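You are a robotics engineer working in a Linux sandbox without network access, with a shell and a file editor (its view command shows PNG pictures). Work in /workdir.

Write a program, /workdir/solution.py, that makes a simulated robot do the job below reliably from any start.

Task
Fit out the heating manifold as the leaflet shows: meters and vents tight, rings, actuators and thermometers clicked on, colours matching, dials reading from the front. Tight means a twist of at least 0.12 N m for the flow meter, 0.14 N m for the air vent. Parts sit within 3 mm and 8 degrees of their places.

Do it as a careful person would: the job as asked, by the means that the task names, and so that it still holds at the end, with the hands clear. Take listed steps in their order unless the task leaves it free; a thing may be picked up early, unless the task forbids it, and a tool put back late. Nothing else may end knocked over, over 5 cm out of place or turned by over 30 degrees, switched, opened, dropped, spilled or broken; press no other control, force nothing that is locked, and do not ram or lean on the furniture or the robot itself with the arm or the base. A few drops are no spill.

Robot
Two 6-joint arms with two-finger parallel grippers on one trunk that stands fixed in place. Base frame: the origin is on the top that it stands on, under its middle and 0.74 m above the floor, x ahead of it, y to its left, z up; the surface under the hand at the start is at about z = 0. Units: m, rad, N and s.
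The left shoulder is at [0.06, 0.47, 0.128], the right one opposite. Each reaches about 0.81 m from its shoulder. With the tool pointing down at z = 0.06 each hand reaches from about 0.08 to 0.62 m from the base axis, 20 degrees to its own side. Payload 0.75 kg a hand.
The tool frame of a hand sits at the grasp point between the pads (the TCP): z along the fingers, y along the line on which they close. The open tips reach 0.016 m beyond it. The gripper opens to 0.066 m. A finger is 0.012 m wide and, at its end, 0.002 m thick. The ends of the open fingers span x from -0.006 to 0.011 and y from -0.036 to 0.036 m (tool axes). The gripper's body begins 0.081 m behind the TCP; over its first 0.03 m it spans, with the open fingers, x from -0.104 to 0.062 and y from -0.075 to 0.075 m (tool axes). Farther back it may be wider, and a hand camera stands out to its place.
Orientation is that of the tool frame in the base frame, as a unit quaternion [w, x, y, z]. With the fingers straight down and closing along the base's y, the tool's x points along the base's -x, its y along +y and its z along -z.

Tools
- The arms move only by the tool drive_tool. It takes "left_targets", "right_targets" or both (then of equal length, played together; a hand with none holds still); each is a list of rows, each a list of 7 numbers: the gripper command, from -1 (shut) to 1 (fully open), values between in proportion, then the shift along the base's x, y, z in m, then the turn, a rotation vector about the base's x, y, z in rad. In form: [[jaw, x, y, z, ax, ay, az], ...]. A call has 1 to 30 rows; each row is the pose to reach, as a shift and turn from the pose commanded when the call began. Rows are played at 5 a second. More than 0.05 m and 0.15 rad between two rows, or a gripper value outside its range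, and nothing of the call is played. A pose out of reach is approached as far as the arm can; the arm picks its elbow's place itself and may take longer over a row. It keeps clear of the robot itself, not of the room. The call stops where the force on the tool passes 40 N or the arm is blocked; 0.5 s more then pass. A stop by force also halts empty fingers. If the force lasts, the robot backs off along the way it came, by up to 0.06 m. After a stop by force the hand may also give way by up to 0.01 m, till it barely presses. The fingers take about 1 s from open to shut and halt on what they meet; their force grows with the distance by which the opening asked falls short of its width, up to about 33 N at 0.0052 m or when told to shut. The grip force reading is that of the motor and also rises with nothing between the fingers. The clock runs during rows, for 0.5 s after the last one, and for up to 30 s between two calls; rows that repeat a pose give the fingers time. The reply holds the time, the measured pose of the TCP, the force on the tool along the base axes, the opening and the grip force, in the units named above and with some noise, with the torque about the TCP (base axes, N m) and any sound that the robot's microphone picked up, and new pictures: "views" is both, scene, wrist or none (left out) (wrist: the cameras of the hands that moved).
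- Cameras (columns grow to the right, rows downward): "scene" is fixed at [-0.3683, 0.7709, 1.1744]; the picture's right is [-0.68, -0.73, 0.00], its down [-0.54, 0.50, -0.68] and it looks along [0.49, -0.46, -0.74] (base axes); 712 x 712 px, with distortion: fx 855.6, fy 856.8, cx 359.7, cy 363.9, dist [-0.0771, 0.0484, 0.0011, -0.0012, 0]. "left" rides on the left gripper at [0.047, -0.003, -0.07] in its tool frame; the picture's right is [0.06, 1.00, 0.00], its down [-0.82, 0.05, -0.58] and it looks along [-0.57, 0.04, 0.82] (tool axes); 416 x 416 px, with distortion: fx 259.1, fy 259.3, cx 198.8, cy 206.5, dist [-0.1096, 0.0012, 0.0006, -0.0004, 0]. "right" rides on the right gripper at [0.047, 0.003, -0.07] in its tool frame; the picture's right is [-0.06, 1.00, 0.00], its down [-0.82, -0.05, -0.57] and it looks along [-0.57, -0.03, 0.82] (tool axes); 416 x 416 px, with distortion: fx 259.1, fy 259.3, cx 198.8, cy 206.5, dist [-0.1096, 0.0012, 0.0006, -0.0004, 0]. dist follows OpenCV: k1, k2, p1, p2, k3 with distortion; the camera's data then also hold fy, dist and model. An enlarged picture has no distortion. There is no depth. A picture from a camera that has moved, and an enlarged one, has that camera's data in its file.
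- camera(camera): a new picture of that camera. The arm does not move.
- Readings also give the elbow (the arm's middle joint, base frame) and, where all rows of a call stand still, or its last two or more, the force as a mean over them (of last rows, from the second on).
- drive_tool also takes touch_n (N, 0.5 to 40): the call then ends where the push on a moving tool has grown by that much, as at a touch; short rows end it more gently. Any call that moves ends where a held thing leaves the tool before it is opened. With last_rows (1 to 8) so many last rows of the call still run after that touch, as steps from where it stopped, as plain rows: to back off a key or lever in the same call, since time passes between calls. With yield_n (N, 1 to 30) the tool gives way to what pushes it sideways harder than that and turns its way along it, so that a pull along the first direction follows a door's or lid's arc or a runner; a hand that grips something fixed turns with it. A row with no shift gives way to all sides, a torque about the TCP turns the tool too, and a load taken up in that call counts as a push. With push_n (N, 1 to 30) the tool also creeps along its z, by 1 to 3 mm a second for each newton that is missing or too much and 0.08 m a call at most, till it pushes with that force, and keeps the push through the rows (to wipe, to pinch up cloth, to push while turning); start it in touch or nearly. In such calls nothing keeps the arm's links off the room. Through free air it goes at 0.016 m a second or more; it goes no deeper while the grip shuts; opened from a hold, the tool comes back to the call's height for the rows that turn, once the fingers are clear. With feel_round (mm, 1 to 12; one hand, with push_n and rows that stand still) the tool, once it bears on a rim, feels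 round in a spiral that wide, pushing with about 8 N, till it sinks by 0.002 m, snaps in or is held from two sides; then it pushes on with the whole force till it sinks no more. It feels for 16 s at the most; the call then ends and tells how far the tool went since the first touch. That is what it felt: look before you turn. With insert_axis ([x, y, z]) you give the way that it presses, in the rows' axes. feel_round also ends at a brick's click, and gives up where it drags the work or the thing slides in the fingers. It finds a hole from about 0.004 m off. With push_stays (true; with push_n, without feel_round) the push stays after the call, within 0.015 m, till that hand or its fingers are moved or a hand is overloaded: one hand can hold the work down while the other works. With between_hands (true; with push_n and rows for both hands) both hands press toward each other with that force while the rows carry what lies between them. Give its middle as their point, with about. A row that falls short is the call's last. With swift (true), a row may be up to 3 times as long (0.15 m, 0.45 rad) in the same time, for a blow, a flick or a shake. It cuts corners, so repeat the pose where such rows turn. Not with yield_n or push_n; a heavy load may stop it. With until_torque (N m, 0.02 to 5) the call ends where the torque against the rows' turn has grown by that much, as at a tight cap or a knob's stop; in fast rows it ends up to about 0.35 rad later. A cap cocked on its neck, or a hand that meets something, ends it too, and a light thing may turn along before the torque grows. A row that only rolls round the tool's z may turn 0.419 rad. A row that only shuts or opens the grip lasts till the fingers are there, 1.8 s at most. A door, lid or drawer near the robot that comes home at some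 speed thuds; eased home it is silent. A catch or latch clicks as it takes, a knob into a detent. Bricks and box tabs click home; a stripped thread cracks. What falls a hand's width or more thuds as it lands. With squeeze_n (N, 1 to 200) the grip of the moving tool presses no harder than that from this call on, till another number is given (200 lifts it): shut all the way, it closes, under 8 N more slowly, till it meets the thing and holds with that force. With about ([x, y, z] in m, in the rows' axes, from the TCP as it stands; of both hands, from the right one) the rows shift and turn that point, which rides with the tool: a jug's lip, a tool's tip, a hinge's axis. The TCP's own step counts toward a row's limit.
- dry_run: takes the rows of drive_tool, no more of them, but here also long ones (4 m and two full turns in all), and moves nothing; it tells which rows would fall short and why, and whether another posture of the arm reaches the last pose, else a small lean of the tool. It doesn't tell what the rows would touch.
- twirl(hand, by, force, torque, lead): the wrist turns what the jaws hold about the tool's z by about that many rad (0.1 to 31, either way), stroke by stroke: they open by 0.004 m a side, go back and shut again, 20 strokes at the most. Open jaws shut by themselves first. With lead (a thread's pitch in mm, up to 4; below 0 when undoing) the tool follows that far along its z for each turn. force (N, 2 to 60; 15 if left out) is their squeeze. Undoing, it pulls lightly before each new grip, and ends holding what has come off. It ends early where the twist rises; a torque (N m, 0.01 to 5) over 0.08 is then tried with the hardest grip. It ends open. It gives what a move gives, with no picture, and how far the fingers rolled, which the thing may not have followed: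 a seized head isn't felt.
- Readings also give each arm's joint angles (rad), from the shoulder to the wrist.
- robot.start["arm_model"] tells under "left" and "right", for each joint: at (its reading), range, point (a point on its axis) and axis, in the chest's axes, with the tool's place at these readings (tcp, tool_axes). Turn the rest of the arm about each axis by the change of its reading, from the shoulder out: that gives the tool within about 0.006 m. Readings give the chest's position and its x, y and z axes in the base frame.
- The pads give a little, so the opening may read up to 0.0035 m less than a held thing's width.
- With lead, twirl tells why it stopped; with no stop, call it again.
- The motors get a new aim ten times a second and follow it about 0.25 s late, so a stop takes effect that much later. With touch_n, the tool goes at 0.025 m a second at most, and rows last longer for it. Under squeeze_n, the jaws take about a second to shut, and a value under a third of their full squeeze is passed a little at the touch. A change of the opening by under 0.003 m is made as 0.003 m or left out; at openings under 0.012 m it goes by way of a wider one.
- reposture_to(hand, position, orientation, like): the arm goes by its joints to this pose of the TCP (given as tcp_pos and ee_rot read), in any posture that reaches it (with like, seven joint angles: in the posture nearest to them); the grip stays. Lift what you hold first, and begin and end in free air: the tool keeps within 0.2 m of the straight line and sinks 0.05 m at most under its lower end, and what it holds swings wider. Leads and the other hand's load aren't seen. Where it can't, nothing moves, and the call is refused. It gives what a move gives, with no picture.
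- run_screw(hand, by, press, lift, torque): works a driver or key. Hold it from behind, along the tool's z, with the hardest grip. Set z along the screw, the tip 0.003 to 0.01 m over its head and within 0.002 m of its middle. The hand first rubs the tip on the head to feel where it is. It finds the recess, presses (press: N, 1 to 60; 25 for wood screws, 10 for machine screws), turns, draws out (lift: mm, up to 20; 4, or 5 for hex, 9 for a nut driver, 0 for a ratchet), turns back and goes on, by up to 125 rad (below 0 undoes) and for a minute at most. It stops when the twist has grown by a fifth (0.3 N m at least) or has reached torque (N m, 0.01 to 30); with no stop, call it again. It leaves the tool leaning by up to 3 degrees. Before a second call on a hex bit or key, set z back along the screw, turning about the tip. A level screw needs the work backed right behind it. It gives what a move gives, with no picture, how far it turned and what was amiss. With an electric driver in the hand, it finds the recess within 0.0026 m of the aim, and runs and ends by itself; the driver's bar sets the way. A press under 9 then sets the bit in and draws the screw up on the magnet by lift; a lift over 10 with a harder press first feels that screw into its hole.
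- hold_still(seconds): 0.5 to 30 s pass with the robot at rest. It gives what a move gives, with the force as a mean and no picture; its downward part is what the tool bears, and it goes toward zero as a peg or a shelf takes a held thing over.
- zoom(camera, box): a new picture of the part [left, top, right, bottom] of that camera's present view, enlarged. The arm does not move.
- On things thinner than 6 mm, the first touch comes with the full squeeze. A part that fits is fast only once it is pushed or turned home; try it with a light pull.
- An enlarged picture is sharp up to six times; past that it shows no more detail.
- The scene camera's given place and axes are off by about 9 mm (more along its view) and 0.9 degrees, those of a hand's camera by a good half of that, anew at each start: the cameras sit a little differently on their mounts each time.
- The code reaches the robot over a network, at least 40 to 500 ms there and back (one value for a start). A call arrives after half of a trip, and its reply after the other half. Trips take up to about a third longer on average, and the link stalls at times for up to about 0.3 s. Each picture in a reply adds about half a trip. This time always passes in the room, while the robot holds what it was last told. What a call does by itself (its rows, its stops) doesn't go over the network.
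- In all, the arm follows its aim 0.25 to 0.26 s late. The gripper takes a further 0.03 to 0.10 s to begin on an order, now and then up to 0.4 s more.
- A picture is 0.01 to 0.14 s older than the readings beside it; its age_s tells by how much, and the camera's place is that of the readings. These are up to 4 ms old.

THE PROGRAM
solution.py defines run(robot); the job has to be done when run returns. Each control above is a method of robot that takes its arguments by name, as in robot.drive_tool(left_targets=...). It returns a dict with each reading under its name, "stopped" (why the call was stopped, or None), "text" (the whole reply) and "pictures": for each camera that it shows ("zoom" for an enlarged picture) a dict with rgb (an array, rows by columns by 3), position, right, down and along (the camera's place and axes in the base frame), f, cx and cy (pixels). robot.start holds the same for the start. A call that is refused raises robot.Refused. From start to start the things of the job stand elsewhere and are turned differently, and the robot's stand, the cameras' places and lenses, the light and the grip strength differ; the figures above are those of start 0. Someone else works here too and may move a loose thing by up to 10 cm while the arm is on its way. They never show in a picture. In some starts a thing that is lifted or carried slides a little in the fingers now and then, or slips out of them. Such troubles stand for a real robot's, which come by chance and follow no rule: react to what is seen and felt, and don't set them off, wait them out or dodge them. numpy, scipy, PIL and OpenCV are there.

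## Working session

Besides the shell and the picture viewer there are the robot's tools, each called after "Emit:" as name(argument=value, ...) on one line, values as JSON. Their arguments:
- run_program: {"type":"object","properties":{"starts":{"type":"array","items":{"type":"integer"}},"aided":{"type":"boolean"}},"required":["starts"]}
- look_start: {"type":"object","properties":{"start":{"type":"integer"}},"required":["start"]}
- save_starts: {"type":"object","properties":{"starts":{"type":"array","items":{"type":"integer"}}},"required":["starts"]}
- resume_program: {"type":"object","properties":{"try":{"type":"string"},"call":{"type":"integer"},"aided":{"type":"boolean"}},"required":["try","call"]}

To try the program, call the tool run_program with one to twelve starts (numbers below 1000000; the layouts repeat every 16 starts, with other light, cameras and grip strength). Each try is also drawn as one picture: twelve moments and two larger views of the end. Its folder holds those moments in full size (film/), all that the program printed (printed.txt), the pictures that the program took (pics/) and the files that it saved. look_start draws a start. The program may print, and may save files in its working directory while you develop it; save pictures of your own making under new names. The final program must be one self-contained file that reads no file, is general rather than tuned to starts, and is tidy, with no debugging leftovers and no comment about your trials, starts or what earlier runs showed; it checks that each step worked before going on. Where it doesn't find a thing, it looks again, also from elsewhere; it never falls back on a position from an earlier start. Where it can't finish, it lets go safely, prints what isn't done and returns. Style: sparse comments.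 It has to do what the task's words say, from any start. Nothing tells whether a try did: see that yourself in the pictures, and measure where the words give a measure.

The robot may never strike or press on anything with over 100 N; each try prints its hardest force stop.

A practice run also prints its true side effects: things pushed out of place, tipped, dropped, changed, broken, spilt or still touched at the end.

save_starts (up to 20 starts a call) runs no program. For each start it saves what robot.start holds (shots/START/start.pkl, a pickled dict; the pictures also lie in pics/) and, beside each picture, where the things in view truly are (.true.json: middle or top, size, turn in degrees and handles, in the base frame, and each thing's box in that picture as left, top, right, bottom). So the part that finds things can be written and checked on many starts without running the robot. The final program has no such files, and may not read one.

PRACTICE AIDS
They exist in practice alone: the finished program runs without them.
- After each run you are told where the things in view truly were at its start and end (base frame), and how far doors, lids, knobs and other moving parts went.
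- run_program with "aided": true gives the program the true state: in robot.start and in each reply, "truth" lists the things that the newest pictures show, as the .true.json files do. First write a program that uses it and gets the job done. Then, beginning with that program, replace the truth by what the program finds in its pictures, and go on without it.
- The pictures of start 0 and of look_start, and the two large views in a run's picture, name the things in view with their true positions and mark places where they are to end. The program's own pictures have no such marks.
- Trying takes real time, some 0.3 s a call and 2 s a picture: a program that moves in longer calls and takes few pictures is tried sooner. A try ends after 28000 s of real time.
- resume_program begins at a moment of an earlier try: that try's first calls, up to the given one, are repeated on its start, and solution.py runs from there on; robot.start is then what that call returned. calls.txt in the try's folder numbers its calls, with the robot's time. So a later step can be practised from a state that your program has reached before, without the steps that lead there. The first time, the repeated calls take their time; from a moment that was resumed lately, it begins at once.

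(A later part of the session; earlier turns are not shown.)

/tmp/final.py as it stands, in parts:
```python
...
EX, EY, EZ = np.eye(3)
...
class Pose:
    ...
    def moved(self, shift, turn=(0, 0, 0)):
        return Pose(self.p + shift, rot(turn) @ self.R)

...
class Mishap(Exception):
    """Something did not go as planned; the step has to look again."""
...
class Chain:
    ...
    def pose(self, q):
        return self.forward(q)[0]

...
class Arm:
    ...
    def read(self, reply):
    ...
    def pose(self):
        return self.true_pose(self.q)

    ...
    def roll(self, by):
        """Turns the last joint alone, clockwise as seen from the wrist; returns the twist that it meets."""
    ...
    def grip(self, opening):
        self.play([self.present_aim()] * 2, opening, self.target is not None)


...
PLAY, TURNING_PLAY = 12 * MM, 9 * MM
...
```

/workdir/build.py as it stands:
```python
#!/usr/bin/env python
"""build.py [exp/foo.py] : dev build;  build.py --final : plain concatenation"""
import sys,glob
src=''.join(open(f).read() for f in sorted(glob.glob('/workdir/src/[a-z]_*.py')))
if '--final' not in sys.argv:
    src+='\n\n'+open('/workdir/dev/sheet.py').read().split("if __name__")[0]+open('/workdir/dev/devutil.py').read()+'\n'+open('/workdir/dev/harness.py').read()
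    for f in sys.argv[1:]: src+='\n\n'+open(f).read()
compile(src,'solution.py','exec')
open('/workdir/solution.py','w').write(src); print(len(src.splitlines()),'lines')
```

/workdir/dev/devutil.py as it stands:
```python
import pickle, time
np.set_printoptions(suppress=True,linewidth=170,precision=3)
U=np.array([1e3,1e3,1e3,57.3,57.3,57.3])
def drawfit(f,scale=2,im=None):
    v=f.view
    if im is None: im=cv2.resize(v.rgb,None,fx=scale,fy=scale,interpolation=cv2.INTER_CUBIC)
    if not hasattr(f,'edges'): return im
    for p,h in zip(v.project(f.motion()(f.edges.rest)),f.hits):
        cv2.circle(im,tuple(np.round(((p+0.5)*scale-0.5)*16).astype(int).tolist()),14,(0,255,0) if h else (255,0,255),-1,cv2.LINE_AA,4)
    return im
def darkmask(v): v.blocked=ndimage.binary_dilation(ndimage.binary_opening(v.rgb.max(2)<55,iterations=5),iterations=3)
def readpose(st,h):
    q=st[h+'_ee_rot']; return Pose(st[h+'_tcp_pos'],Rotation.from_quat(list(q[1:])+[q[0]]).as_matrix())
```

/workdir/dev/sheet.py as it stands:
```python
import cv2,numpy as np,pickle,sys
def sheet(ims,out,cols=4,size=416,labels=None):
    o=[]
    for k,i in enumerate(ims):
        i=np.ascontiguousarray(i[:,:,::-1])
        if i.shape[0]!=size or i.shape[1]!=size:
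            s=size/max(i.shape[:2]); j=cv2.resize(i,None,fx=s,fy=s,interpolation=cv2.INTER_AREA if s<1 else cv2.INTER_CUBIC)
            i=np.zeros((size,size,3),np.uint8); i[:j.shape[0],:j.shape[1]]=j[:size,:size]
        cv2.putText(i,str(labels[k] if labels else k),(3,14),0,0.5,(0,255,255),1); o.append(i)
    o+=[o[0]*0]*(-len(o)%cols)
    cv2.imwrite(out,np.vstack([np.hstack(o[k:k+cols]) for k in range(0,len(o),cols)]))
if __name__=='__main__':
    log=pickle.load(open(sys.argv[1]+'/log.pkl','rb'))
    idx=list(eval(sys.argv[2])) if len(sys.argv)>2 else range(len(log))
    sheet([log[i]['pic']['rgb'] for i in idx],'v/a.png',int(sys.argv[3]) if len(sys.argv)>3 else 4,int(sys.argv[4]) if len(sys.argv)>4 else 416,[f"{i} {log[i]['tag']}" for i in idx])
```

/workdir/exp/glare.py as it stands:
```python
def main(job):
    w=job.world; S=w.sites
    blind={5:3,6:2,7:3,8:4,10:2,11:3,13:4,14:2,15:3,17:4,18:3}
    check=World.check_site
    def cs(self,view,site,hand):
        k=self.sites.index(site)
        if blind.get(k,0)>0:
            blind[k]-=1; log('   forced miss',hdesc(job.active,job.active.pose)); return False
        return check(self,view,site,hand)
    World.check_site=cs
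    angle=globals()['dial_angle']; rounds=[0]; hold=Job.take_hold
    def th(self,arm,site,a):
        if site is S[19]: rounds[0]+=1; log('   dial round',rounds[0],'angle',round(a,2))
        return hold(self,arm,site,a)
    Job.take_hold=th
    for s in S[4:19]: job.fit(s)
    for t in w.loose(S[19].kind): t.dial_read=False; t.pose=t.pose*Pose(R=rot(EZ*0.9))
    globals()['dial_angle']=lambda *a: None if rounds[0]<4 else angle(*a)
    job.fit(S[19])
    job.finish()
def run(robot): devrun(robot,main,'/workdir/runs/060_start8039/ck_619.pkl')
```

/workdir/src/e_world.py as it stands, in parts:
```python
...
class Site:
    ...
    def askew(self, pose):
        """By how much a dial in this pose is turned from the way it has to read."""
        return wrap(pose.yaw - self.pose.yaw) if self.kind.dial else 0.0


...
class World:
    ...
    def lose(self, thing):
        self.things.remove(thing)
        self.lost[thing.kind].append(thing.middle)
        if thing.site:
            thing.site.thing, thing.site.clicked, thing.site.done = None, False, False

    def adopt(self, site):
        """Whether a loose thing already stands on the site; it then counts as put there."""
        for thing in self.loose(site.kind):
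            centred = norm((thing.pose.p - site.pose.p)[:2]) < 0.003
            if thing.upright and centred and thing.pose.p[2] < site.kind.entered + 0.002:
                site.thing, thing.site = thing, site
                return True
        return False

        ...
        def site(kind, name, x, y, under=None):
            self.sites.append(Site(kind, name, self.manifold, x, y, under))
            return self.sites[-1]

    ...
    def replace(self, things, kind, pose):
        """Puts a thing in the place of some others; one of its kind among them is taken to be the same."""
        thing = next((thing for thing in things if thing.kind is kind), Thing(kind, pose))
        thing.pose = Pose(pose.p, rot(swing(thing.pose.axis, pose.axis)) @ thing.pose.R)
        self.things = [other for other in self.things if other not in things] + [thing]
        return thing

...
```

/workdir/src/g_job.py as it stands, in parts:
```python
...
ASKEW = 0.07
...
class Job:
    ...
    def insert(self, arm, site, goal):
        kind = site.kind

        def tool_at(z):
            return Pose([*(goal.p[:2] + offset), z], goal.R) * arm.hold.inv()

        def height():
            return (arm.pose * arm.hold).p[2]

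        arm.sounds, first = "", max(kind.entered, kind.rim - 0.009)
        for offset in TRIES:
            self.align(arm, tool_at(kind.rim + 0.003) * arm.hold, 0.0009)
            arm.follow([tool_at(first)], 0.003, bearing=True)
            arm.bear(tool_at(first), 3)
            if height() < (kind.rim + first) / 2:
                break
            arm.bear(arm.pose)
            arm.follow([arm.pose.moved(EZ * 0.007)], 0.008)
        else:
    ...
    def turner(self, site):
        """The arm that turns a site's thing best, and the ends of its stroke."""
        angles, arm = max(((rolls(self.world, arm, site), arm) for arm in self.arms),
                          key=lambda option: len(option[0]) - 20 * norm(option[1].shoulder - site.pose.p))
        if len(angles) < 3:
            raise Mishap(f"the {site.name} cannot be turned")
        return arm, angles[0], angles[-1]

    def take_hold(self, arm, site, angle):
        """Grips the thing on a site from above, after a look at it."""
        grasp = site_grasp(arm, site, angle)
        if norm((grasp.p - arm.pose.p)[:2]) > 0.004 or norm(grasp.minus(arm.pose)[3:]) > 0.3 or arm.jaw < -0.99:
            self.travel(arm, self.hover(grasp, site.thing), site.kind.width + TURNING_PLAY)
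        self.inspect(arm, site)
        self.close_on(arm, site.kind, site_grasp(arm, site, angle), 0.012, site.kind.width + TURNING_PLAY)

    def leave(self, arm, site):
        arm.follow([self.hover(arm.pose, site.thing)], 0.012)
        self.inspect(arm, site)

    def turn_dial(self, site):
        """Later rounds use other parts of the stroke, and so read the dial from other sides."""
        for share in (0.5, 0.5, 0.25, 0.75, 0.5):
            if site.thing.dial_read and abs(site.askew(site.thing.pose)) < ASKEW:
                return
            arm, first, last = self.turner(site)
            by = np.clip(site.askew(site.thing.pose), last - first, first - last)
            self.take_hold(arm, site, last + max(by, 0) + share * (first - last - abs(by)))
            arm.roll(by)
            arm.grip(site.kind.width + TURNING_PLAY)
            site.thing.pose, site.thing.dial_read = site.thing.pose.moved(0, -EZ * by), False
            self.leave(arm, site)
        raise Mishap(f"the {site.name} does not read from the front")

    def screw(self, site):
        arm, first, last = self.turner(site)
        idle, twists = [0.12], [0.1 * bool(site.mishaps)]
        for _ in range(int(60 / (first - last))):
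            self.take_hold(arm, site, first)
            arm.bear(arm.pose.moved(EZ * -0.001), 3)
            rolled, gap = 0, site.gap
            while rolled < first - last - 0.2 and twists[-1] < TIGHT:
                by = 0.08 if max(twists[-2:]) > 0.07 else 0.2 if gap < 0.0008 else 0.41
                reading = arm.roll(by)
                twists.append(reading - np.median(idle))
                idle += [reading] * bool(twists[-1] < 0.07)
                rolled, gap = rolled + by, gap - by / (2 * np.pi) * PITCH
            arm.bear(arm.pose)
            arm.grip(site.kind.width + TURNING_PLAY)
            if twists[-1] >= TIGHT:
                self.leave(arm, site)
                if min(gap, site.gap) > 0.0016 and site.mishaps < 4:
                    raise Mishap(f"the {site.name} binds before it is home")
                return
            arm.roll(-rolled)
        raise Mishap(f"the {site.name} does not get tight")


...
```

```bash
cd /workdir && cp old/final_058.py solution.py; grep -nE "=====|site |PRINT|DONE|STOPPED|forced|dial|HEARD" runs/061_start8039/log.txt | cut -c1-190 | head -190
```

```text
1:[619 839s] ===== air vent on the supply bar real 504
3:[622 844s]    site False 64.3 82/0.54 
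4:[625 846s]    site False 64.3 23/0.20 
5:[629 858s]    site True 64.4 97/0.92 
11:[653 892s]    site True 62.6 170/0.80 
17:[674 914s]    site True 61.5 177/0.83 
23:[703 942s]    site True 60.4 172/0.81 
29:[728 966s]    site True 59.1 144/0.82 
31:[728 966s] ===== air vent on the return bar real 596
59:[772 1029s]    forced miss R [ 269.3 -177.1  152.3] yaw 60 tilt 0 q [ 0.93  0.05  1.76  0.04  1.34 -0.12]
60:[774 1031s]    forced miss R [ 269.2 -177.3  177.2] yaw 60 tilt 0 q [ 0.93  0.04  1.7   0.04  1.42 -0.12]
61:[777 1035s]    forced miss R [ 266.2 -177.3  179.1] yaw 128 tilt 1 q [ 0.95  0.03  1.7   0.03  1.42 -1.3 ]
62:[780 1043s]    site True 63.4 87/0.89 
64:[784 1052s]    site True 63.2 116/0.75 
70:[806 1074s]    site True 63.1 170/0.80 
76:[827 1096s]    site True 62.2 167/0.78 
82:[850 1119s]    site True 61.0 162/0.76 
88:[872 1139s]    site True 59.0 133/0.82 
90:[872 1139s] ===== lock collar for purple real 733
105:[896 1168s]    forced miss R [ 351.2 -122.8  130. ] yaw 90 tilt 11 q [ 0.8   0.28  1.54  0.19  1.19 -0.83]
106:[899 1170s]    forced miss R [ 351.3 -122.8  154.9] yaw 90 tilt 11 q [ 0.8   0.26  1.49  0.19  1.27 -0.82]
107:[902 1175s]    site True 84.4 61/0.68 
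110:[903 1179s] ===== lock collar for orange real 763
119:[912 1190s] PRINT Trying again after: the fingers did not close on the lock collar
127:[918 1198s] PRINT Trying again after: the lock collar is not where it was seen
147:[946 1240s]    forced miss R [350.3 -64.7 127.4] yaw 105 tilt 12 q [ 0.99  0.67  0.92 -0.11  1.71 -0.86]
148:[949 1242s]    forced miss R [350.2 -63.9 155.1] yaw 106 tilt 11 q [ 0.99  0.67  0.83 -0.11  1.79 -0.88]
149:[952 1247s]    forced miss R [347.8 -68.8 152.1] yaw 174 tilt 12 q [ 1.01  0.45  1.21 -0.15  1.41 -2.02]
150:[955 1255s]    site True 84.5 60/1.00 
153:[956 1259s] ===== lock collar for green real 817
176:[1000 1325s]    forced miss L [351.1 -12.6 130. ] yaw 255 tilt 12 q [ 0.95  0.69  0.88  0.18  1.46 -0.97]
177:[1003 1328s]    forced miss L [352.6 -12.7 157.4] yaw 255 tilt 12 q [ 0.95  0.7   0.76  0.17  1.56 -0.95]
178:[1006 1332s]    forced miss L [349.6 -14.  157.5] yaw 324 tilt 12 q [ 1.04  0.63  0.89 -0.06  1.44  0.32]
181:[1009 1336s] PRINT Trying again after: the lock collar for green is not in its place
187:[1012 1340s] ===== lock collar for yellow real 879
201:[1035 1374s]    site True 82.3 82/0.90 
204:[1035 1374s] ===== adapter ring for yellow real 905
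218:[1056 1412s] HEARD snap
221:[1060 1417s]    forced miss R [270.4  40.5 106.4] yaw 345 tilt 0 q [1.16 0.83 0.68 0.04 1.65 1.42]
222:[1062 1419s]    forced miss R [270.6  40.5 132. ] yaw 345 tilt 0 q [1.16 0.85 0.55 0.04 1.76 1.42]
223:[1064 1423s]    site True 62.0 50/1.00 
226:[1065 1427s] ===== adapter ring for green real 947
240:[1083 1452s] HEARD snap
243:[1087 1457s]    forced miss R [268.9 -11.9 106.5] yaw 45 tilt 1 q [1.12 0.58 1.12 0.05 1.45 0.32]
244:[1089 1459s]    forced miss R [268.7 -12.4 131.5] yaw 45 tilt 1 q [1.12 0.57 1.06 0.05 1.53 0.32]
245:[1092 1463s]    forced miss R [266.2 -10.4 134.6] yaw 114 tilt 0 q [ 1.13  0.57  1.05  0.04  1.54 -0.86]
246:[1096 1471s]    site True 62.0 42/0.84 
249:[1097 1475s] ===== adapter ring for orange real 985
262:[1115 1502s] HEARD snap
265:[1119 1506s]    site True 62.5 138/0.90 
268:[1119 1506s] ===== adapter ring for purple real 1012
284:[1141 1535s] HEARD snap
287:[1145 1540s]    forced miss R [ 269.  -118.7  104.5] yaw 75 tilt 0 q [ 1.02  0.25  1.66  0.04  1.24 -0.3 ]
288:[1148 1542s]    forced miss R [ 269.1 -118.4  130.4] yaw 75 tilt 0 q [ 1.02  0.22  1.61  0.04  1.31 -0.3 ]
289:[1151 1546s]    forced miss R [ 263.1 -120.4  132. ] yaw 144 tilt 0 q [ 1.03  0.2   1.63  0.04  1.31 -1.49]
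290:[1154 1555s]    forced miss R [ 273.  -125.1  129.5] yaw 6 tilt 0 q [1.   0.22 1.62 0.04 1.32 0.89]
293:[1157 1559s] PRINT Trying again after: the adapter ring for purple is not in its place
302:[1170 1579s] STOPPED: stopped in row 2 (right hand): the force on the tool passed its limit at 45 N (the readings are from after the stop); the commanded pose is now the measured one
304:[1171 1581s] STOPPED: stopped in row 9 (right hand): the force on the tool passed its limit at 42 N (the readings are from after the stop); the commanded pose is now the measured one
307:[1176 1585s]    site True 64.8 139/0.91 
308:[1176 1585s] PRINT Trying again after: the adapter ring for purple did not click
315:[1187 1606s] STOPPED: stopped in row 3 (right hand): the force on the tool passed its limit at 43 N (the readings are from after the stop); the commanded pose is now the measured one
318:[1189 1609s] STOPPED: stopped in row 2 (right hand): the force on the tool passed its limit at 41 N (the readings are from after the stop); the commanded pose is now the measured one
321:[1193 1613s]    site True 63.1 124/0.95 
322:[1193 1613s] PRINT Trying again after: the adapter ring for purple did not click
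329:[1205 1632s] STOPPED: stopped in row 3 (right hand): the force on the tool passed its limit at 41 N (the readings are from after the stop); the commanded pose is now the measured one
332:[1207 1636s] STOPPED: stopped in row 2 (right hand): the force on the tool passed its limit at 42 N (the readings are from after the stop); the commanded pose is now the measured one
335:[1212 1639s]    site True 64.0 145/0.92 
336:[1212 1639s] PRINT Trying again after: the adapter ring for purple did not click
344:[1225 1662s] STOPPED: stopped in row 2 (right hand): the force on the tool passed its limit at 43 N (the readings are from after the stop); the commanded pose is now the measured one
346:[1226 1664s] STOPPED: stopped in row 9 (right hand): the force on the tool passed its limit at 42 N (the readings are from after the stop); the commanded pose is now the measured one
349:[1230 1668s]    site True 63.2 126/1.00 
350:[1230 1668s] PRINT Trying again after: the adapter ring for purple did not click
357:[1240 1685s] STOPPED: stopped in row 3 (right hand): the force on the tool passed its limit at 44 N (the readings are from after the stop); the commanded pose is now the measured one
360:[1242 1689s] STOPPED: stopped in row 2 (right hand): the force on the tool passed its limit at 42 N (the readings are from after the stop); the commanded pose is now the measured one
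363:[1246 1692s]    site True 63.3 122/0.98 
364:[1246 1692s] PRINT Trying again after: the adapter ring for purple did not click
372:[1261 1716s] STOPPED: stopped in row 2 (right hand): the force on the tool passed its limit at 44 N (the readings are from after the stop); the commanded pose is now the measured one
374:[1262 1718s] STOPPED: stopped in row 9 (right hand): the force on the tool passed its limit at 42 N (the readings are from after the stop); the commanded pose is now the measured one
377:[1267 1722s]    site True 64.2 116/0.87 
378:[1267 1722s] PRINT Trying again after: the adapter ring for purple did not click
385:[1281 1745s] STOPPED: stopped in row 3 (right hand): the force on the tool passed its limit at 41 N (the readings are from after the stop); the commanded pose is now the measured one
388:[1283 1748s] STOPPED: stopped in row 2 (right hand): the force on the tool passed its limit at 41 N (the readings are from after the stop); the commanded pose is now the measured one
391:[1288 1752s]    site True 64.2 139/1.00 
392:[1288 1752s] PRINT Trying again after: the adapter ring for purple did not click
399:[1298 1769s] STOPPED: stopped in row 3 (right hand): the force on the tool passed its limit at 40 N (the readings are from after the stop); the commanded pose is now the measured one
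402:[1300 1772s] STOPPED: stopped in row 2 (right hand): the force on the tool passed its limit at 42 N (the readings are from after the stop); the commanded pose is now the measured one
405:[1304 1776s]    site True 62.4 92/0.98 
407:[1304 1776s] ===== yellow actuator on its valve real 1205
422:[1322 1804s] HEARD snap
425:[1326 1809s]    forced miss R [268.   40.  150.4] yaw 330 tilt 0 q [1.17 0.87 0.46 0.04 1.83 1.68]
426:[1328 1811s]    forced miss R [269.1  40.9 169.2] yaw 330 tilt 3 q [1.16 0.83 0.47 0.03 1.81 1.68]
429:[1329 1811s] PRINT Trying again after: the yellow actuator on its valve is not in its place
437:[1341 1829s] STOPPED: stopped in row 3 (right hand): the force on the tool passed its limit at 40 N (the readings are from after the stop); the commanded pose is now the measured one
439:[1342 1832s] STOPPED: stopped in row 11 (right hand): the force on the tool passed its limit at 40 N (the readings are from after the stop); the commanded pose is now the measured one
443:[1348 1842s]    site True 65.9 203/0.99 
444:[1348 1842s] PRINT Trying again after: the yellow actuator on its valve did not click
451:[1362 1861s] STOPPED: stopped in row 3 (right hand): the force on the tool passed its limit at 40 N (the readings are from after the stop); the commanded pose is now the measured one
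453:[1363 1864s] STOPPED: stopped in row 11 (right hand): the force on the tool passed its limit at 40 N (the readings are from after the stop); the commanded pose is now the measured one
455:[1364 1867s] STOPPED: stopped in row 12 (right hand): the force on the tool passed its limit at 40 N (the readings are from after the stop); the commanded pose is now the measured one
458:[1369 1871s]    site True 66.5 200/1.00 
460:[1369 1871s] ===== green actuator on its valve real 1274
474:[1386 1900s] HEARD snap
477:[1390 1906s]    forced miss R [267.6 -12.2 149.7] yaw 60 tilt 0 q [1.13 0.55 1.03 0.04 1.56 0.07]
478:[1392 1908s]    forced miss R [267.7 -12.3 176.5] yaw 60 tilt 0 q [1.13 0.55 0.94 0.04 1.65 0.07]
479:[1395 1912s]    forced miss R [261.9 -11.9 176.4] yaw 129 tilt 3 q [ 1.12  0.52  0.99  0.08  1.61 -1.14]
480:[1398 1919s]    site True 65.9 192/1.00 
483:[1399 1923s] ===== orange actuator on its valve real 1310
496:[1414 1946s] HEARD snap
499:[1419 1951s]    site True 66.0 233/1.00 
502:[1419 1951s] ===== purple actuator on its valve real 1332
515:[1437 1977s] HEARD snap
518:[1441 1982s]    forced miss R [ 268.3 -121.8  148.5] yaw 60 tilt 0 q [ 1.01  0.2   1.58  0.04  1.37 -0.04]
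519:[1444 1984s]    forced miss R [ 268.2 -121.3  173.9] yaw 60 tilt 0 q [ 1.01  0.19  1.51  0.04  1.45 -0.05]
520:[1447 1988s]    forced miss R [ 262.8 -121.8  175.1] yaw 130 tilt 2 q [ 1.01  0.16  1.55  0.07  1.42 -1.26]
521:[1450 1995s]    forced miss R [ 269.6 -123.8  174.2] yaw 352 tilt 2 q [1.   0.21 1.48 0.06 1.49 1.13]
524:[1452 1998s] PRINT Trying again after: the purple actuator on its valve is not in its place
533:[1463 2014s] STOPPED: stopped in row 2 (right hand): the force on the tool passed its limit at 44 N (the readings are from after the stop); the commanded pose is now the measured one
535:[1464 2017s] STOPPED: stopped in row 9 (right hand): the force on the tool passed its limit at 42 N (the readings are from after the stop); the commanded pose is now the measured one
538:[1468 2021s]    site True 66.2 203/0.98 
539:[1468 2021s] PRINT Trying again after: the purple actuator on its valve did not click
547:[1481 2040s] STOPPED: stopped in row 2 (right hand): the force on the tool passed its limit at 43 N (the readings are from after the stop); the commanded pose is now the measured one
549:[1482 2042s] STOPPED: stopped in row 9 (right hand): the force on the tool passed its limit at 43 N (the readings are from after the stop); the commanded pose is now the measured one
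552:[1486 2046s]    site True 66.7 203/0.99 
554:[1486 2046s] ===== red thermometer on the supply bar real 1401
557:[1491 2059s]    dial 0.0
562:[1500 2071s]    dial 0.0
568:[1505 2079s] HEARD snap
571:[1509 2083s]    forced miss L [352.   97.6 123.9] yaw 295 tilt 0 q [ 0.89  0.42  1.34  0.01  1.38 -0.33]
572:[1512 2085s]    forced miss L [351.7  97.9 149.6] yaw 295 tilt 0 q [ 0.89  0.4   1.28  0.01  1.46 -0.33]
573:[1515 2089s]    forced miss L [352.4  98.6 151.6] yaw 4 tilt 1 q [ 0.89  0.4   1.27 -0.    1.47  0.87]
574:[1519 2097s]    dial 0.0
575:[1519 2097s]    site True 61.9 260/0.96 
578:[1520 2101s] ===== blue thermometer on the return bar real 1440
582:[1522 2104s]    dial None
587:[1529 2115s]    dial None
590:[1532 2118s]    dial None
596:[1541 2128s]    dial None
597:[1541 2128s]    site True 74.6 308/0.97 
599:[1541 2128s]    dial round 1 angle 0.0
600:[1542 2128s]    dial None
601:[1542 2128s]    site True 74.7 304/0.97 
604:[1551 2136s]    dial None
605:[1551 2136s]    site True 74.7 305/0.98 
606:[1551 2136s]    dial round 2 angle 0.0
607:[1552 2136s]    dial None
608:[1552 2136s]    site True 74.7 305/0.98 
611:[1560 2145s]    dial None
612:[1560 2145s]    site True 74.5 311/0.97 
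613:[1560 2145s]    dial round 3 angle -1.35
614:[1563 2150s]    dial None
615:[1563 2150s]    site True 75.3 302/0.97 
618:[1570 2157s]    dial None
619:[1570 2157s]    site True 75.2 305/0.97 
620:[1570 2157s]    dial round 4 angle 1.35
621:[1574 2165s]    dial -52.0
622:[1574 2165s]    site True 74.9 294/0.97 
625:[1582 2173s]    dial 0.0
626:[1582 2173s]    site True 74.9 305/0.97 
627:[1582 2173s]    dial round 5 angle -0.45
628:[1585 2179s]    dial 0.0
629:[1585 2179s]    site True 74.2 298/0.97 
632:[1592 2187s]    dial 1.0
633:[1592 2187s]    site True 74.0 320/0.97 
634:[1592 2187s] PRINT Trying again after: the blue thermometer on the return bar does not read from the front
640:[1602 2200s] HEARD snap
643:[1606 2205s]    dial -1.0
644:[1606 2205s]    site True 61.2 278/0.99 
646:[1607 2210s] cpu {'way': 10, 'route': 9, 'refine': 8, 'sight': 8, 'guesses': 30, 'survey': 33, 'check_site': 2, 'settle': 0, 'grip': 0, 'bear': 1, 'roll': 0, 'attempt': 81, 'fit': 82, 'p
```

```bash
cd /workdir && python - <<'EOF'
p='src/e_world.py'; s=open(p).read()
old="            thing.site.thing, thing.site.clicked, thing.site.done = None, False, False\n"
assert old in s
s=s.replace(old,"            thing.site.thing, thing.site.done = None, False\n")
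old='''        """Whether a loose thing already stands on the site; it then counts as put there."""'''
assert old in s
s=s.replace(old,'''        """Whether a loose thing already stands on the site; it then counts as put there, and a click still holds."""''')
open(p,'w').write(s)
p='src/g_job.py'; s=open(p).read()
old=s[s.index('    def turn_dial(self, site):'):s.index('    def screw(self, site):')]
new='''    def turn_dial(self, site):
        """Later rounds use other parts of the stroke, and so read the dial from other sides."""
        shares = [0.5, 0.5, 0.25, 0.75, 0.5]
        while not site.thing.dial_read or abs(site.askew(site.thing.pose)) >= ASKEW:
            if not shares:
                raise Mishap(f"the {site.name} does not read from the front")
            arm, first, last = self.turner(site)
            by = np.clip(site.askew(site.thing.pose), last - first, first - last)
            self.take_hold(arm, site, last + max(by, 0) + shares.pop(0) * (first - last - abs(by)))
            arm.roll(by)
            arm.grip(site.kind.width + TURNING_PLAY)
            site.thing.pose, site.thing.dial_read = site.thing.pose.moved(0, -EZ * by), False
            self.leave(arm, site)

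'''
s=s.replace(old,new); open(p,'w').write(s)
EOF
grep -n "clicked" src/*.py | cut -c1-160; awk 'length>120' src/*.py | wc -l; head -2 runs/061_start8039/calls.txt; tail -1 runs/061_start8039/calls.txt; ls runs/061_start8039 | grep ck_11; sed -n 293,301p runs/061_start8039/log.txt | cut -c1-160;  sed -n 429,436p runs/061_start8039/log.txt | cut -c1-160
```

```text
src/e_world.py:40:        self.clicked = self.done = False
src/e_world.py:288:        pose = Pose([*site.pose.p[:2], kind.seat if site.clicked else thing.pose.p[2]], thing.pose.R)
src/e_world.py:289:        play = freedom([0.0004, 0.0004, 0.0004 if site.clicked else 0.003], [0.01, 0.01, 0])
src/e_world.py:297:        return gain > (np.interp(fit.count * fit.share, [45, 90], [-0.3, -1.3]) if good or site.clicked else 0.7)
src/g_job.py:375:        site.thing.site, site.clicked = site, "snap" in arm.sounds
src/g_job.py:411:        if kind.press and not site.clicked:
src/g_job.py:415:        if site.gap > PROUD and not site.clicked:
src/g_job.py:448:        site.clicked = "snap" in arm.sounds
src/g_job.py:453:        if not site.clicked and (site.mishaps < 2 or site.gap > 0.001):
0
1 0.9 s reposture_to
2 5.8 s drive_tool
1607 2210.2 s drive_tool
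ck_1104.pkl
ck_1119.pkl
ck_1128.pkl
ck_1160.pkl
ck_1179.pkl
ck_1196.pkl
[1157 1559s] PRINT Trying again after: the adapter ring for purple is not in its place
[1157 1559s] MISHAP w 46.6 R [ 268.8 -117.6  129.7] yaw 75 tilt 0 q [ 1.02  0.23  1.61  0.04  1.31 -0.3 ]
[1158 1562s]    bear 0 miss [ 0.4 -0.6  0. ] F [ 1.   1.2 -0.3] 
[1160 1564s] -- fetch
[1160 1564s] -- fasten
[1165 1572s]    settle 0.6 of 0.8 in 1
[1167 1575s]    bear 15 miss [-0.  -0.1  1.9] F [-1.6 -1.3 20.8] 
[1168 1576s]    bear 28 miss [-0.  -0.1  1.9] F [-0.1  1.7 34.8] 
[1169 1578s]    bear 34 miss [-0.  -0.1  1.9] F [-0.6  0.9 38. ] 
[1329 1811s] PRINT Trying again after: the yellow actuator on its valve is not in its place
[1329 1811s] MISHAP w 54.4 R [269.   41.  169.1] yaw 330 tilt 3 q [1.16 0.83 0.47 0.03 1.81 1.68]
[1330 1814s]    bear 0 miss [-0.6 -1.9  3.7] F [-2.6 -6.3 -4.4] 
[1332 1816s] -- fetch
[1332 1816s] -- fasten
[1337 1823s]    settle 0.6 of 0.8 in 1
[1339 1826s]    bear 15 miss [0.  0.8 1.7] F [ 2.8  9.3 20.4] 
[1340 1828s]    bear 28 miss [0.  0.7 1.9] F [-3.2 -4.9 27.6] 
```

```bash
cd /workdir && python - <<'EOF'
p='src/g_job.py'; s=open(p).read()
old='''        arm.sounds, first = "", max(kind.entered, kind.rim - 0.009)
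'''
assert old in s
s=s.replace(old,'''        arm.sounds, site.clicked = "", False
        first = max(kind.entered, kind.rim - 0.009)
''')
open(p,'w').write(s)
p='exp/glare.py'; s=open(p).read()
s=s.replace("blind={5:3,6:2,7:3,8:4,10:2,11:3,13:4,14:2,15:3,17:4,18:3}","blind={13:4,14:4,15:3,17:4,18:4}").replace("S[4:19]","S[13:19]").replace("060_start8039/ck_619","061_start8039/ck_1119")
open(p,'w').write(s)
EOF
python build.py exp/glare.py
```

```text
2420 lines
```

Emit:
resume_program(try="061_start8039", call=1119)

```text
start 8039: the program ran to its end; ended at 1916 s after 299 calls; force stops 1, the hardest at 42 N; side effects: none; picture: runs/062_start8039/film.png
truly, at the start (base frame, m): lock collar middle [0.141, 0.104, 0.006], turned 6.0 degrees; lock collar middle [0.557, 0.39, 0.006], turned 94.0 degrees; lock collar middle [0.52, 0.313, 0.006], turned 45.0 degrees; lock collar middle [0.182, -0.088, 0.006], turned 168.0 degrees; flow meter middle [0.399, 0.386, 0.05], turned -101.0 degrees; valve adapter ring middle [0.204, -0.288, 0.006], turned -122.0 degrees; yellow actuator middle [0.223, -0.454, 0.026], turned -86.0 degrees; flow meter middle [0.389, 0.334, 0.05], turned -101.0 degrees; valve adapter ring middle [0.099, -0.321, 0.006], turned -64.0 degrees; green actuator middle [0.402, -0.285, 0.026], turned -79.0 degrees; flow meter middle [0.379, 0.282, 0.05], turned -101.0 degrees; valve adapter ring middle [0.278, -0.268, 0.006], turned -76.0 degrees; orange actuator middle [0.307, -0.411, 0.026], turned -79.0 degrees; flow meter middle [0.369, 0.23, 0.05], turned -101.0 degrees; valve adapter ring middle [0.29, -0.348, 0.006], turned -89.0 degrees; purple actuator middle [0.473, -0.323, 0.026], turned -80.0 degrees
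truly, at the end (base frame, m): lock collar middle [0.147, 0.114, 0.006], turned 10.0 degrees; lock collar middle [0.355, 0.048, 0.09], turned 6.0 degrees; lock collar middle [0.354, -0.007, 0.09], turned -61.0 degrees; lock collar middle [0.354, -0.118, 0.09], turned -164.0 degrees; flow meter middle [0.355, 0.048, 0.092], turned 170.0 degrees; yellow actuator middle [0.27, 0.048, 0.092], turned -116.0 degrees; flow meter middle [0.355, -0.007, 0.092], turned -116.0 degrees; green actuator middle [0.27, -0.007, 0.092], turned -48.0 degrees; flow meter middle [0.355, -0.062, 0.092], turned 64.0 degrees; orange actuator middle [0.27, -0.062, 0.092], turned -35.0 degrees; flow meter middle [0.355, -0.117, 0.092], turned -85.0 degrees; purple actuator middle [0.27, -0.117, 0.092], turned -34.0 degrees; air vent middle [0.27, -0.173, 0.089], turned -171.0 degrees; red thermometer middle [0.355, 0.105, 0.078], turned -90.0 degrees; air vent middle [0.355, -0.173, 0.089], turned -157.0 degrees; blue thermometer middle [0.27, 0.105, 0.078], turned -92.0 degrees
calls 1418 pics 89 sim 1916s real 758s cpu 29s mishaps 4
```

```bash
cd /workdir && cp old/final_058.py solution.py; grep -nE "=====|site |PRINT|DONE|STOPPED|forced|dial|HEARD" runs/062_start8039/log.txt | cut -c1-150; echo; grep -n -B8 -A8 STOPPED runs/062_start8039/log.txt | cut -c1-170; echo; sed -n 110,146p runs/061_start8039/log.txt | grep -E "choose|lose|found|PRINT|shut" | cut -c1-130; ls runs/062_start8039/pics | grep png | sort -n | head -8; ls runs/062_start8039/film; cat runs/062_start8039/printed.txt
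```

```text
1:[1119 1506s] ===== adapter ring for purple real 435
16:[1137 1531s] HEARD snap
19:[1141 1535s]    forced miss R [ 268.3 -119.6  101.1] yaw 75 tilt 0 q [ 1.02  0.25  1.68  0.04  1.22 -0.3 ]
20:[1145 1537s]    forced miss R [ 268.5 -119.   127.5] yaw 75 tilt 0 q [ 1.02  0.22  1.62  0.04  1.3  -0.3 ]
21:[1148 1542s]    forced miss R [ 262.6 -121.4  128.1] yaw 144 tilt 0 q [ 1.03  0.21  1.64  0.04  1.3  -1.5 ]
22:[1151 1551s]    forced miss R [ 272.4 -122.4  126. ] yaw 6 tilt 0 q [1.01 0.23 1.62 0.04 1.31 0.89]
25:[1154 1555s] PRINT Trying again after: the adapter ring for purple is not in its place
31:[1157 1560s] ===== yellow actuator on its valve real 475
46:[1175 1587s] HEARD snap
49:[1180 1592s]    forced miss R [267.3  38.9 150.8] yaw 330 tilt 1 q [1.17 0.83 0.52 0.04 1.79 1.68]
50:[1183 1594s]    forced miss R [266.7  38.3 173.4] yaw 330 tilt 3 q [1.17 0.8  0.5  0.04 1.8  1.68]
53:[1184 1594s] PRINT Trying again after: the yellow actuator on its valve is not in its place
59:[1187 1599s] ===== green actuator on its valve real 510
75:[1209 1632s]    forced miss R [266.6 -11.9 149.9] yaw 61 tilt 1 q [1.13 0.54 1.05 0.02 1.55 0.06]
76:[1211 1634s]    forced miss R [265.8 -11.4 176.8] yaw 61 tilt 1 q [1.14 0.54 0.95 0.02 1.64 0.07]
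77:[1214 1638s]    forced miss R [262.9 -15.  175. ] yaw 130 tilt 1 q [ 1.13  0.53  0.99  0.05  1.62 -1.14]
78:[1217 1645s]    site True 67.0 189/0.99 
84:[1227 1660s] STOPPED: stopped in row 2 (right hand): the force on the tool passed its limit at 42 N (the readings are from after the stop); the com
85:[1227 1660s] HEARD snap, snap
88:[1232 1664s]    site True 65.9 213/1.00 
90:[1232 1664s] ===== orange actuator on its valve real 571
106:[1257 1698s] HEARD snap
109:[1261 1703s]    site True 65.8 235/1.00 
112:[1261 1703s] ===== purple actuator on its valve real 606
125:[1279 1731s] HEARD snap
128:[1284 1736s]    forced miss R [ 268.5 -122.3  149.3] yaw 61 tilt 0 q [ 1.01  0.2   1.58  0.04  1.37 -0.06]
129:[1286 1738s]    forced miss R [ 268.6 -122.4  173.4] yaw 61 tilt 0 q [ 1.01  0.19  1.52  0.04  1.45 -0.06]
130:[1289 1742s]    forced miss R [ 262.9 -124.2  177.3] yaw 130 tilt 2 q [ 1.01  0.18  1.51  0.06  1.48 -1.27]
131:[1292 1749s]    forced miss R [ 270.5 -125.4  176.8] yaw 352 tilt 1 q [1.02 0.18 1.51 0.02 1.47 1.15]
134:[1294 1753s] PRINT Trying again after: the purple actuator on its valve is not in its place
140:[1297 1757s] ===== red thermometer on the supply bar real 649
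143:[1301 1767s]    dial 0.0
148:[1308 1776s]    dial 0.0
154:[1313 1784s] HEARD snap
157:[1319 1789s]    forced miss L [351.4  98.1 123.4] yaw 296 tilt 0 q [ 0.89  0.42  1.34 -0.    1.39 -0.31]
158:[1322 1792s]    forced miss L [351.   98.5 148.3] yaw 296 tilt 1 q [ 0.89  0.41  1.28 -0.    1.47 -0.31]
159:[1324 1796s]    forced miss L [350.7  96.4 150.6] yaw 5 tilt 1 q [ 0.89  0.42  1.25 -0.    1.49  0.89]
160:[1328 1803s]    forced miss L [349.9  99.2 146.7] yaw 227 tilt 0 q [ 0.89  0.4   1.29  0.    1.45 -1.51]
162:[1331 1807s]    dial 1.0
164:[1331 1807s] PRINT Trying again after: the red thermometer on the supply bar is not in its place
170:[1334 1812s] ===== blue thermometer on the return bar real 686
174:[1336 1815s]    dial None
179:[1343 1824s]    dial None
182:[1346 1827s]    dial None
188:[1356 1838s]    dial None
189:[1356 1838s]    site True 75.1 315/0.98 
191:[1356 1838s]    dial round 1 angle 0.0
192:[1359 1840s]    dial None
193:[1359 1840s]    site True 75.1 288/0.96 
196:[1366 1848s]    dial None
197:[1366 1848s]    site True 75.1 318/0.98 
198:[1366 1848s]    dial round 2 angle 0.0
199:[1367 1848s]    dial None
200:[1367 1848s]    site True 75.0 315/0.98 
203:[1375 1856s]    dial None
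204:[1375 1856s]    site True 74.9 320/0.98 
205:[1375 1856s]    dial round 3 angle -1.35
206:[1378 1861s]    dial None
207:[1378 1861s]    site True 75.7 298/0.94 
210:[1385 1868s]    dial None
211:[1385 1868s]    site True 75.1 317/0.99 
212:[1385 1868s]    dial round 4 angle 1.35
213:[1388 1876s]    dial -51.0
214:[1388 1876s]    site True 75.4 291/0.97 
217:[1395 1883s]    dial 0.0
218:[1395 1883s]    site True 74.9 305/0.98 
219:[1395 1883s]    dial round 5 angle -0.45
220:[1398 1888s]    dial 0.0
221:[1398 1888s]    site True 74.5 295/0.97 
224:[1405 1896s]    dial 0.0
225:[1405 1896s]    site True 73.8 307/0.98 
228:[1412 1906s] HEARD snap
231:[1417 1910s]    dial -1.0
232:[1417 1910s]    site True 61.3 278/0.98 
234:[1418 1916s] cpu {'way': 3, 'permits': 0, 'choose': 2, 'route': 3, 'refine': 4, 'sight': 4, 'guesses': 9, 'survey': 10, 'settle': 0, 'grip': 0, 'a

76-[1211 1634s]    forced miss R [265.8 -11.4 176.8] yaw 61 tilt 1 q [1.14 0.54 0.95 0.02 1.64 0.07]
77-[1214 1638s]    forced miss R [262.9 -15.  175. ] yaw 130 tilt 1 q [ 1.13  0.53  0.99  0.05  1.62 -1.14]
78-[1217 1645s]    site True 67.0 189/0.99 
79-[1218 1649s] -- fasten
80-[1222 1653s]    settle 0.6 of 0.8 in 0
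81-[1224 1656s]    bear 15 miss [-0.1 -0.2  1.6] F [-2.8 -5.8 18.5] 
82-[1225 1658s]    bear 28 miss [-0.1 -0.2  1.8] F [-1.3  0.2 33.3] 
83-[1226 1659s]    bear 34 miss [-0.1 -0.2  2. ] F [-1.6  0.3 38.2] 
84:[1227 1660s] STOPPED: stopped in row 2 (right hand): the force on the tool passed its limit at 42 N (the readings are from after the stop); the commanded pose is now t
85-[1227 1660s] HEARD snap, snap
86-[1227 1660s]    bear 39 miss [-0.5 -0.2  1.5] F [ 0.5 -0.1  0.6] 
87-[1228 1661s]    bear 0 miss [ 0.  -0.1  0.2] F [ 0.3  0.4 -4.2] 
88-[1232 1664s]    site True 65.9 213/1.00 
89-[1232 1664s] done green actuator on its valve
90-[1232 1664s] ===== orange actuator on its valve real 571
91-[1232 1664s] -- fetch
92-[1232 1664s] choose orange actuator@[ 307.2 -418.5    0.8] tilt 0 R [ 309.6 -417.9   45.3] yaw 15 tilt 0 q [ 0.21 -0.12  2.37  0.04  0.9  -0.06] cost 0.0

[904 1179s] choose lock collar@[136.5  96.8  -0.8] tilt 0 R [136.5  97.   20.1] yaw 90 tilt 11 q [ 1.4   0.77  1.09  0.07  1.09 -0
[912 1190s]    shut 0.0
[912 1190s] PRINT Trying again after: the fingers did not close on the lock collar
[916 1194s] choose lock collar@[136.3  96.7  -0.6] tilt 0 R [136.6  96.8  20.3] yaw 15 tilt 11 q [ 1.48  0.88  0.87 -0.15  1.33  1
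[918 1198s]    lose lock collar@[136.3  96.7  -0.6] tilt 0
[918 1198s] PRINT Trying again after: the lock collar is not where it was seen
[924 1208s]    found lock collar@[111.9  -0.3  -0.7] tilt 0 view 924 range 0.26
[925 1208s] choose lock collar@[111.9  -0.3  -0.7] tilt 0 R [116.5  -0.3  18.8] yaw 0 tilt 11 q [1.35 0.59 1.43 0.25 1.18 1.25] co
[931 1220s]    shut 23.7
1182_right.png
1185_right.png
1192_right.png
1193_right.png
1204_right.png
1206_right.png
1207_right.png
1208_right.png
00_839s.png
01_883s.png
02_980s.png
03_1031s.png
04_1144s.png
05_1208s.png
06_1340s.png
07_1412s.png
08_1568s.png
09_1651s.png
10_1830s.png
11_1916s.png
calls 1418 pics 89 sim 1916s real 758s cpu 29s mishaps 4
```

View /workdir/runs/062_start8039/film.png

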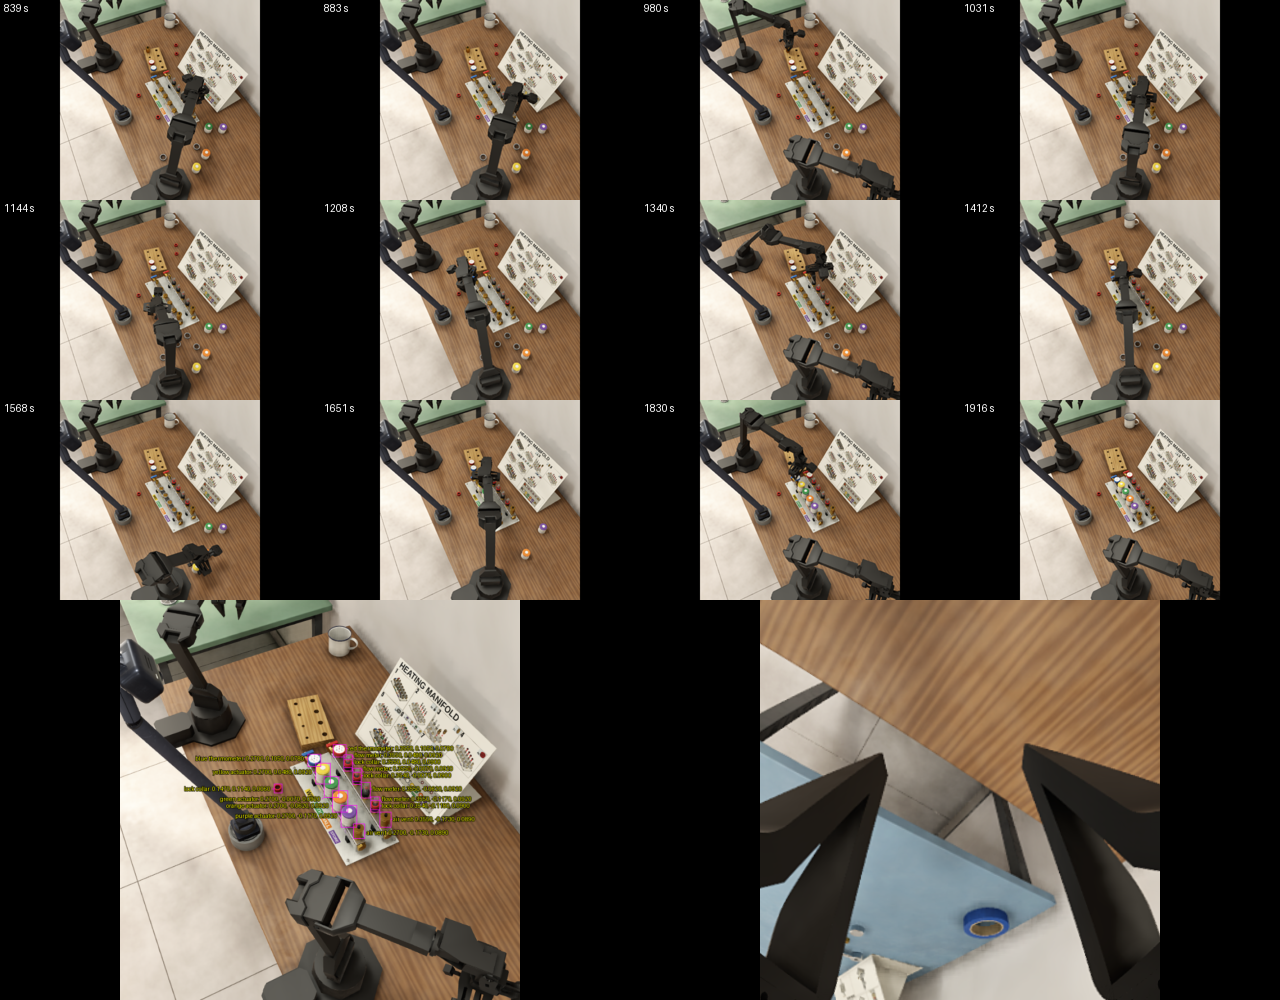

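```bash
cd /workdir && python build.py --final && awk 'length>120' solution.py | wc -l && python -m pyflakes solution.py 2>&1 | head; cp solution.py old/final_063.py; cp -r src old/src_063; diff old/final_058.py solution.py
```

```text
2221 lines
0
python3.13: No module named pyflakes
1168c1168
<             thing.site.thing, thing.site.clicked, thing.site.done = None, False, False
---
>             thing.site.thing, thing.site.done = None, False
1171c1171
<         """Whether a loose thing already stands on the site; it then counts as put there."""
---
>         """Whether a loose thing already stands on the site; it then counts as put there, and a click still holds."""
2061c2061,2062
<         arm.sounds, first = "", max(kind.entered, kind.rim - 0.009)
---
>         arm.sounds, site.clicked = "", False
>         first = max(kind.entered, kind.rim - 0.009)
2088a2090,2092
>     def sees(self, arm, site):
>         return self.world.check_site(self.look(arm, site), site, arm.fingers())
> 
2090,2091c2094,2095
<         """Checks that the site's thing is there, if need be from higher up too, and measures how high it stands."""
<         if self.world.check_site(self.look(arm, site), site, arm.fingers()):
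---
>         """Checks that the site's thing is there and measures how high it stands."""
>         if self.sees(arm, site):
2094,2095c2098,2106
<         view = self.look(arm, site)
<         if not self.world.check_site(view, site, arm.fingers()):
---
>         above, there = arm.pose, self.sees(arm, site)
>         # Glare may hide it from one side.
>         for turn in (1.2, -1.2):
>             aside = Pose(site.pose.p, rot(EZ * turn)) * above.moved(-site.pose.p)
>             if not there and Room(self.world).cost(arm, aside, arm.width) < np.inf:
>                 self.travel(arm, aside)
>                 there = self.sees(arm, site)
>                 self.travel(arm, above)
>         if not there:
2097c2108
<             self.world.survey(view, arm.fingers())
---
>             self.look(arm)
2172,2174c2183,2187
<         for _ in range(5):
<             if site.thing.dial_read and abs(site.askew(site.thing.pose)) < ASKEW:
<                 return
---
>         """Later rounds use other parts of the stroke, and so read the dial from other sides."""
>         shares = [0.5, 0.5, 0.25, 0.75, 0.5]
>         while not site.thing.dial_read or abs(site.askew(site.thing.pose)) >= ASKEW:
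>             if not shares:
>                 raise Mishap(f"the {site.name} does not read from the front")
2177c2190
<             self.take_hold(arm, site, (first + last + by) / 2)
---
>             self.take_hold(arm, site, last + max(by, 0) + shares.pop(0) * (first - last - abs(by)))
2182d2194
<         raise Mishap(f"the {site.name} does not read from the front")
```

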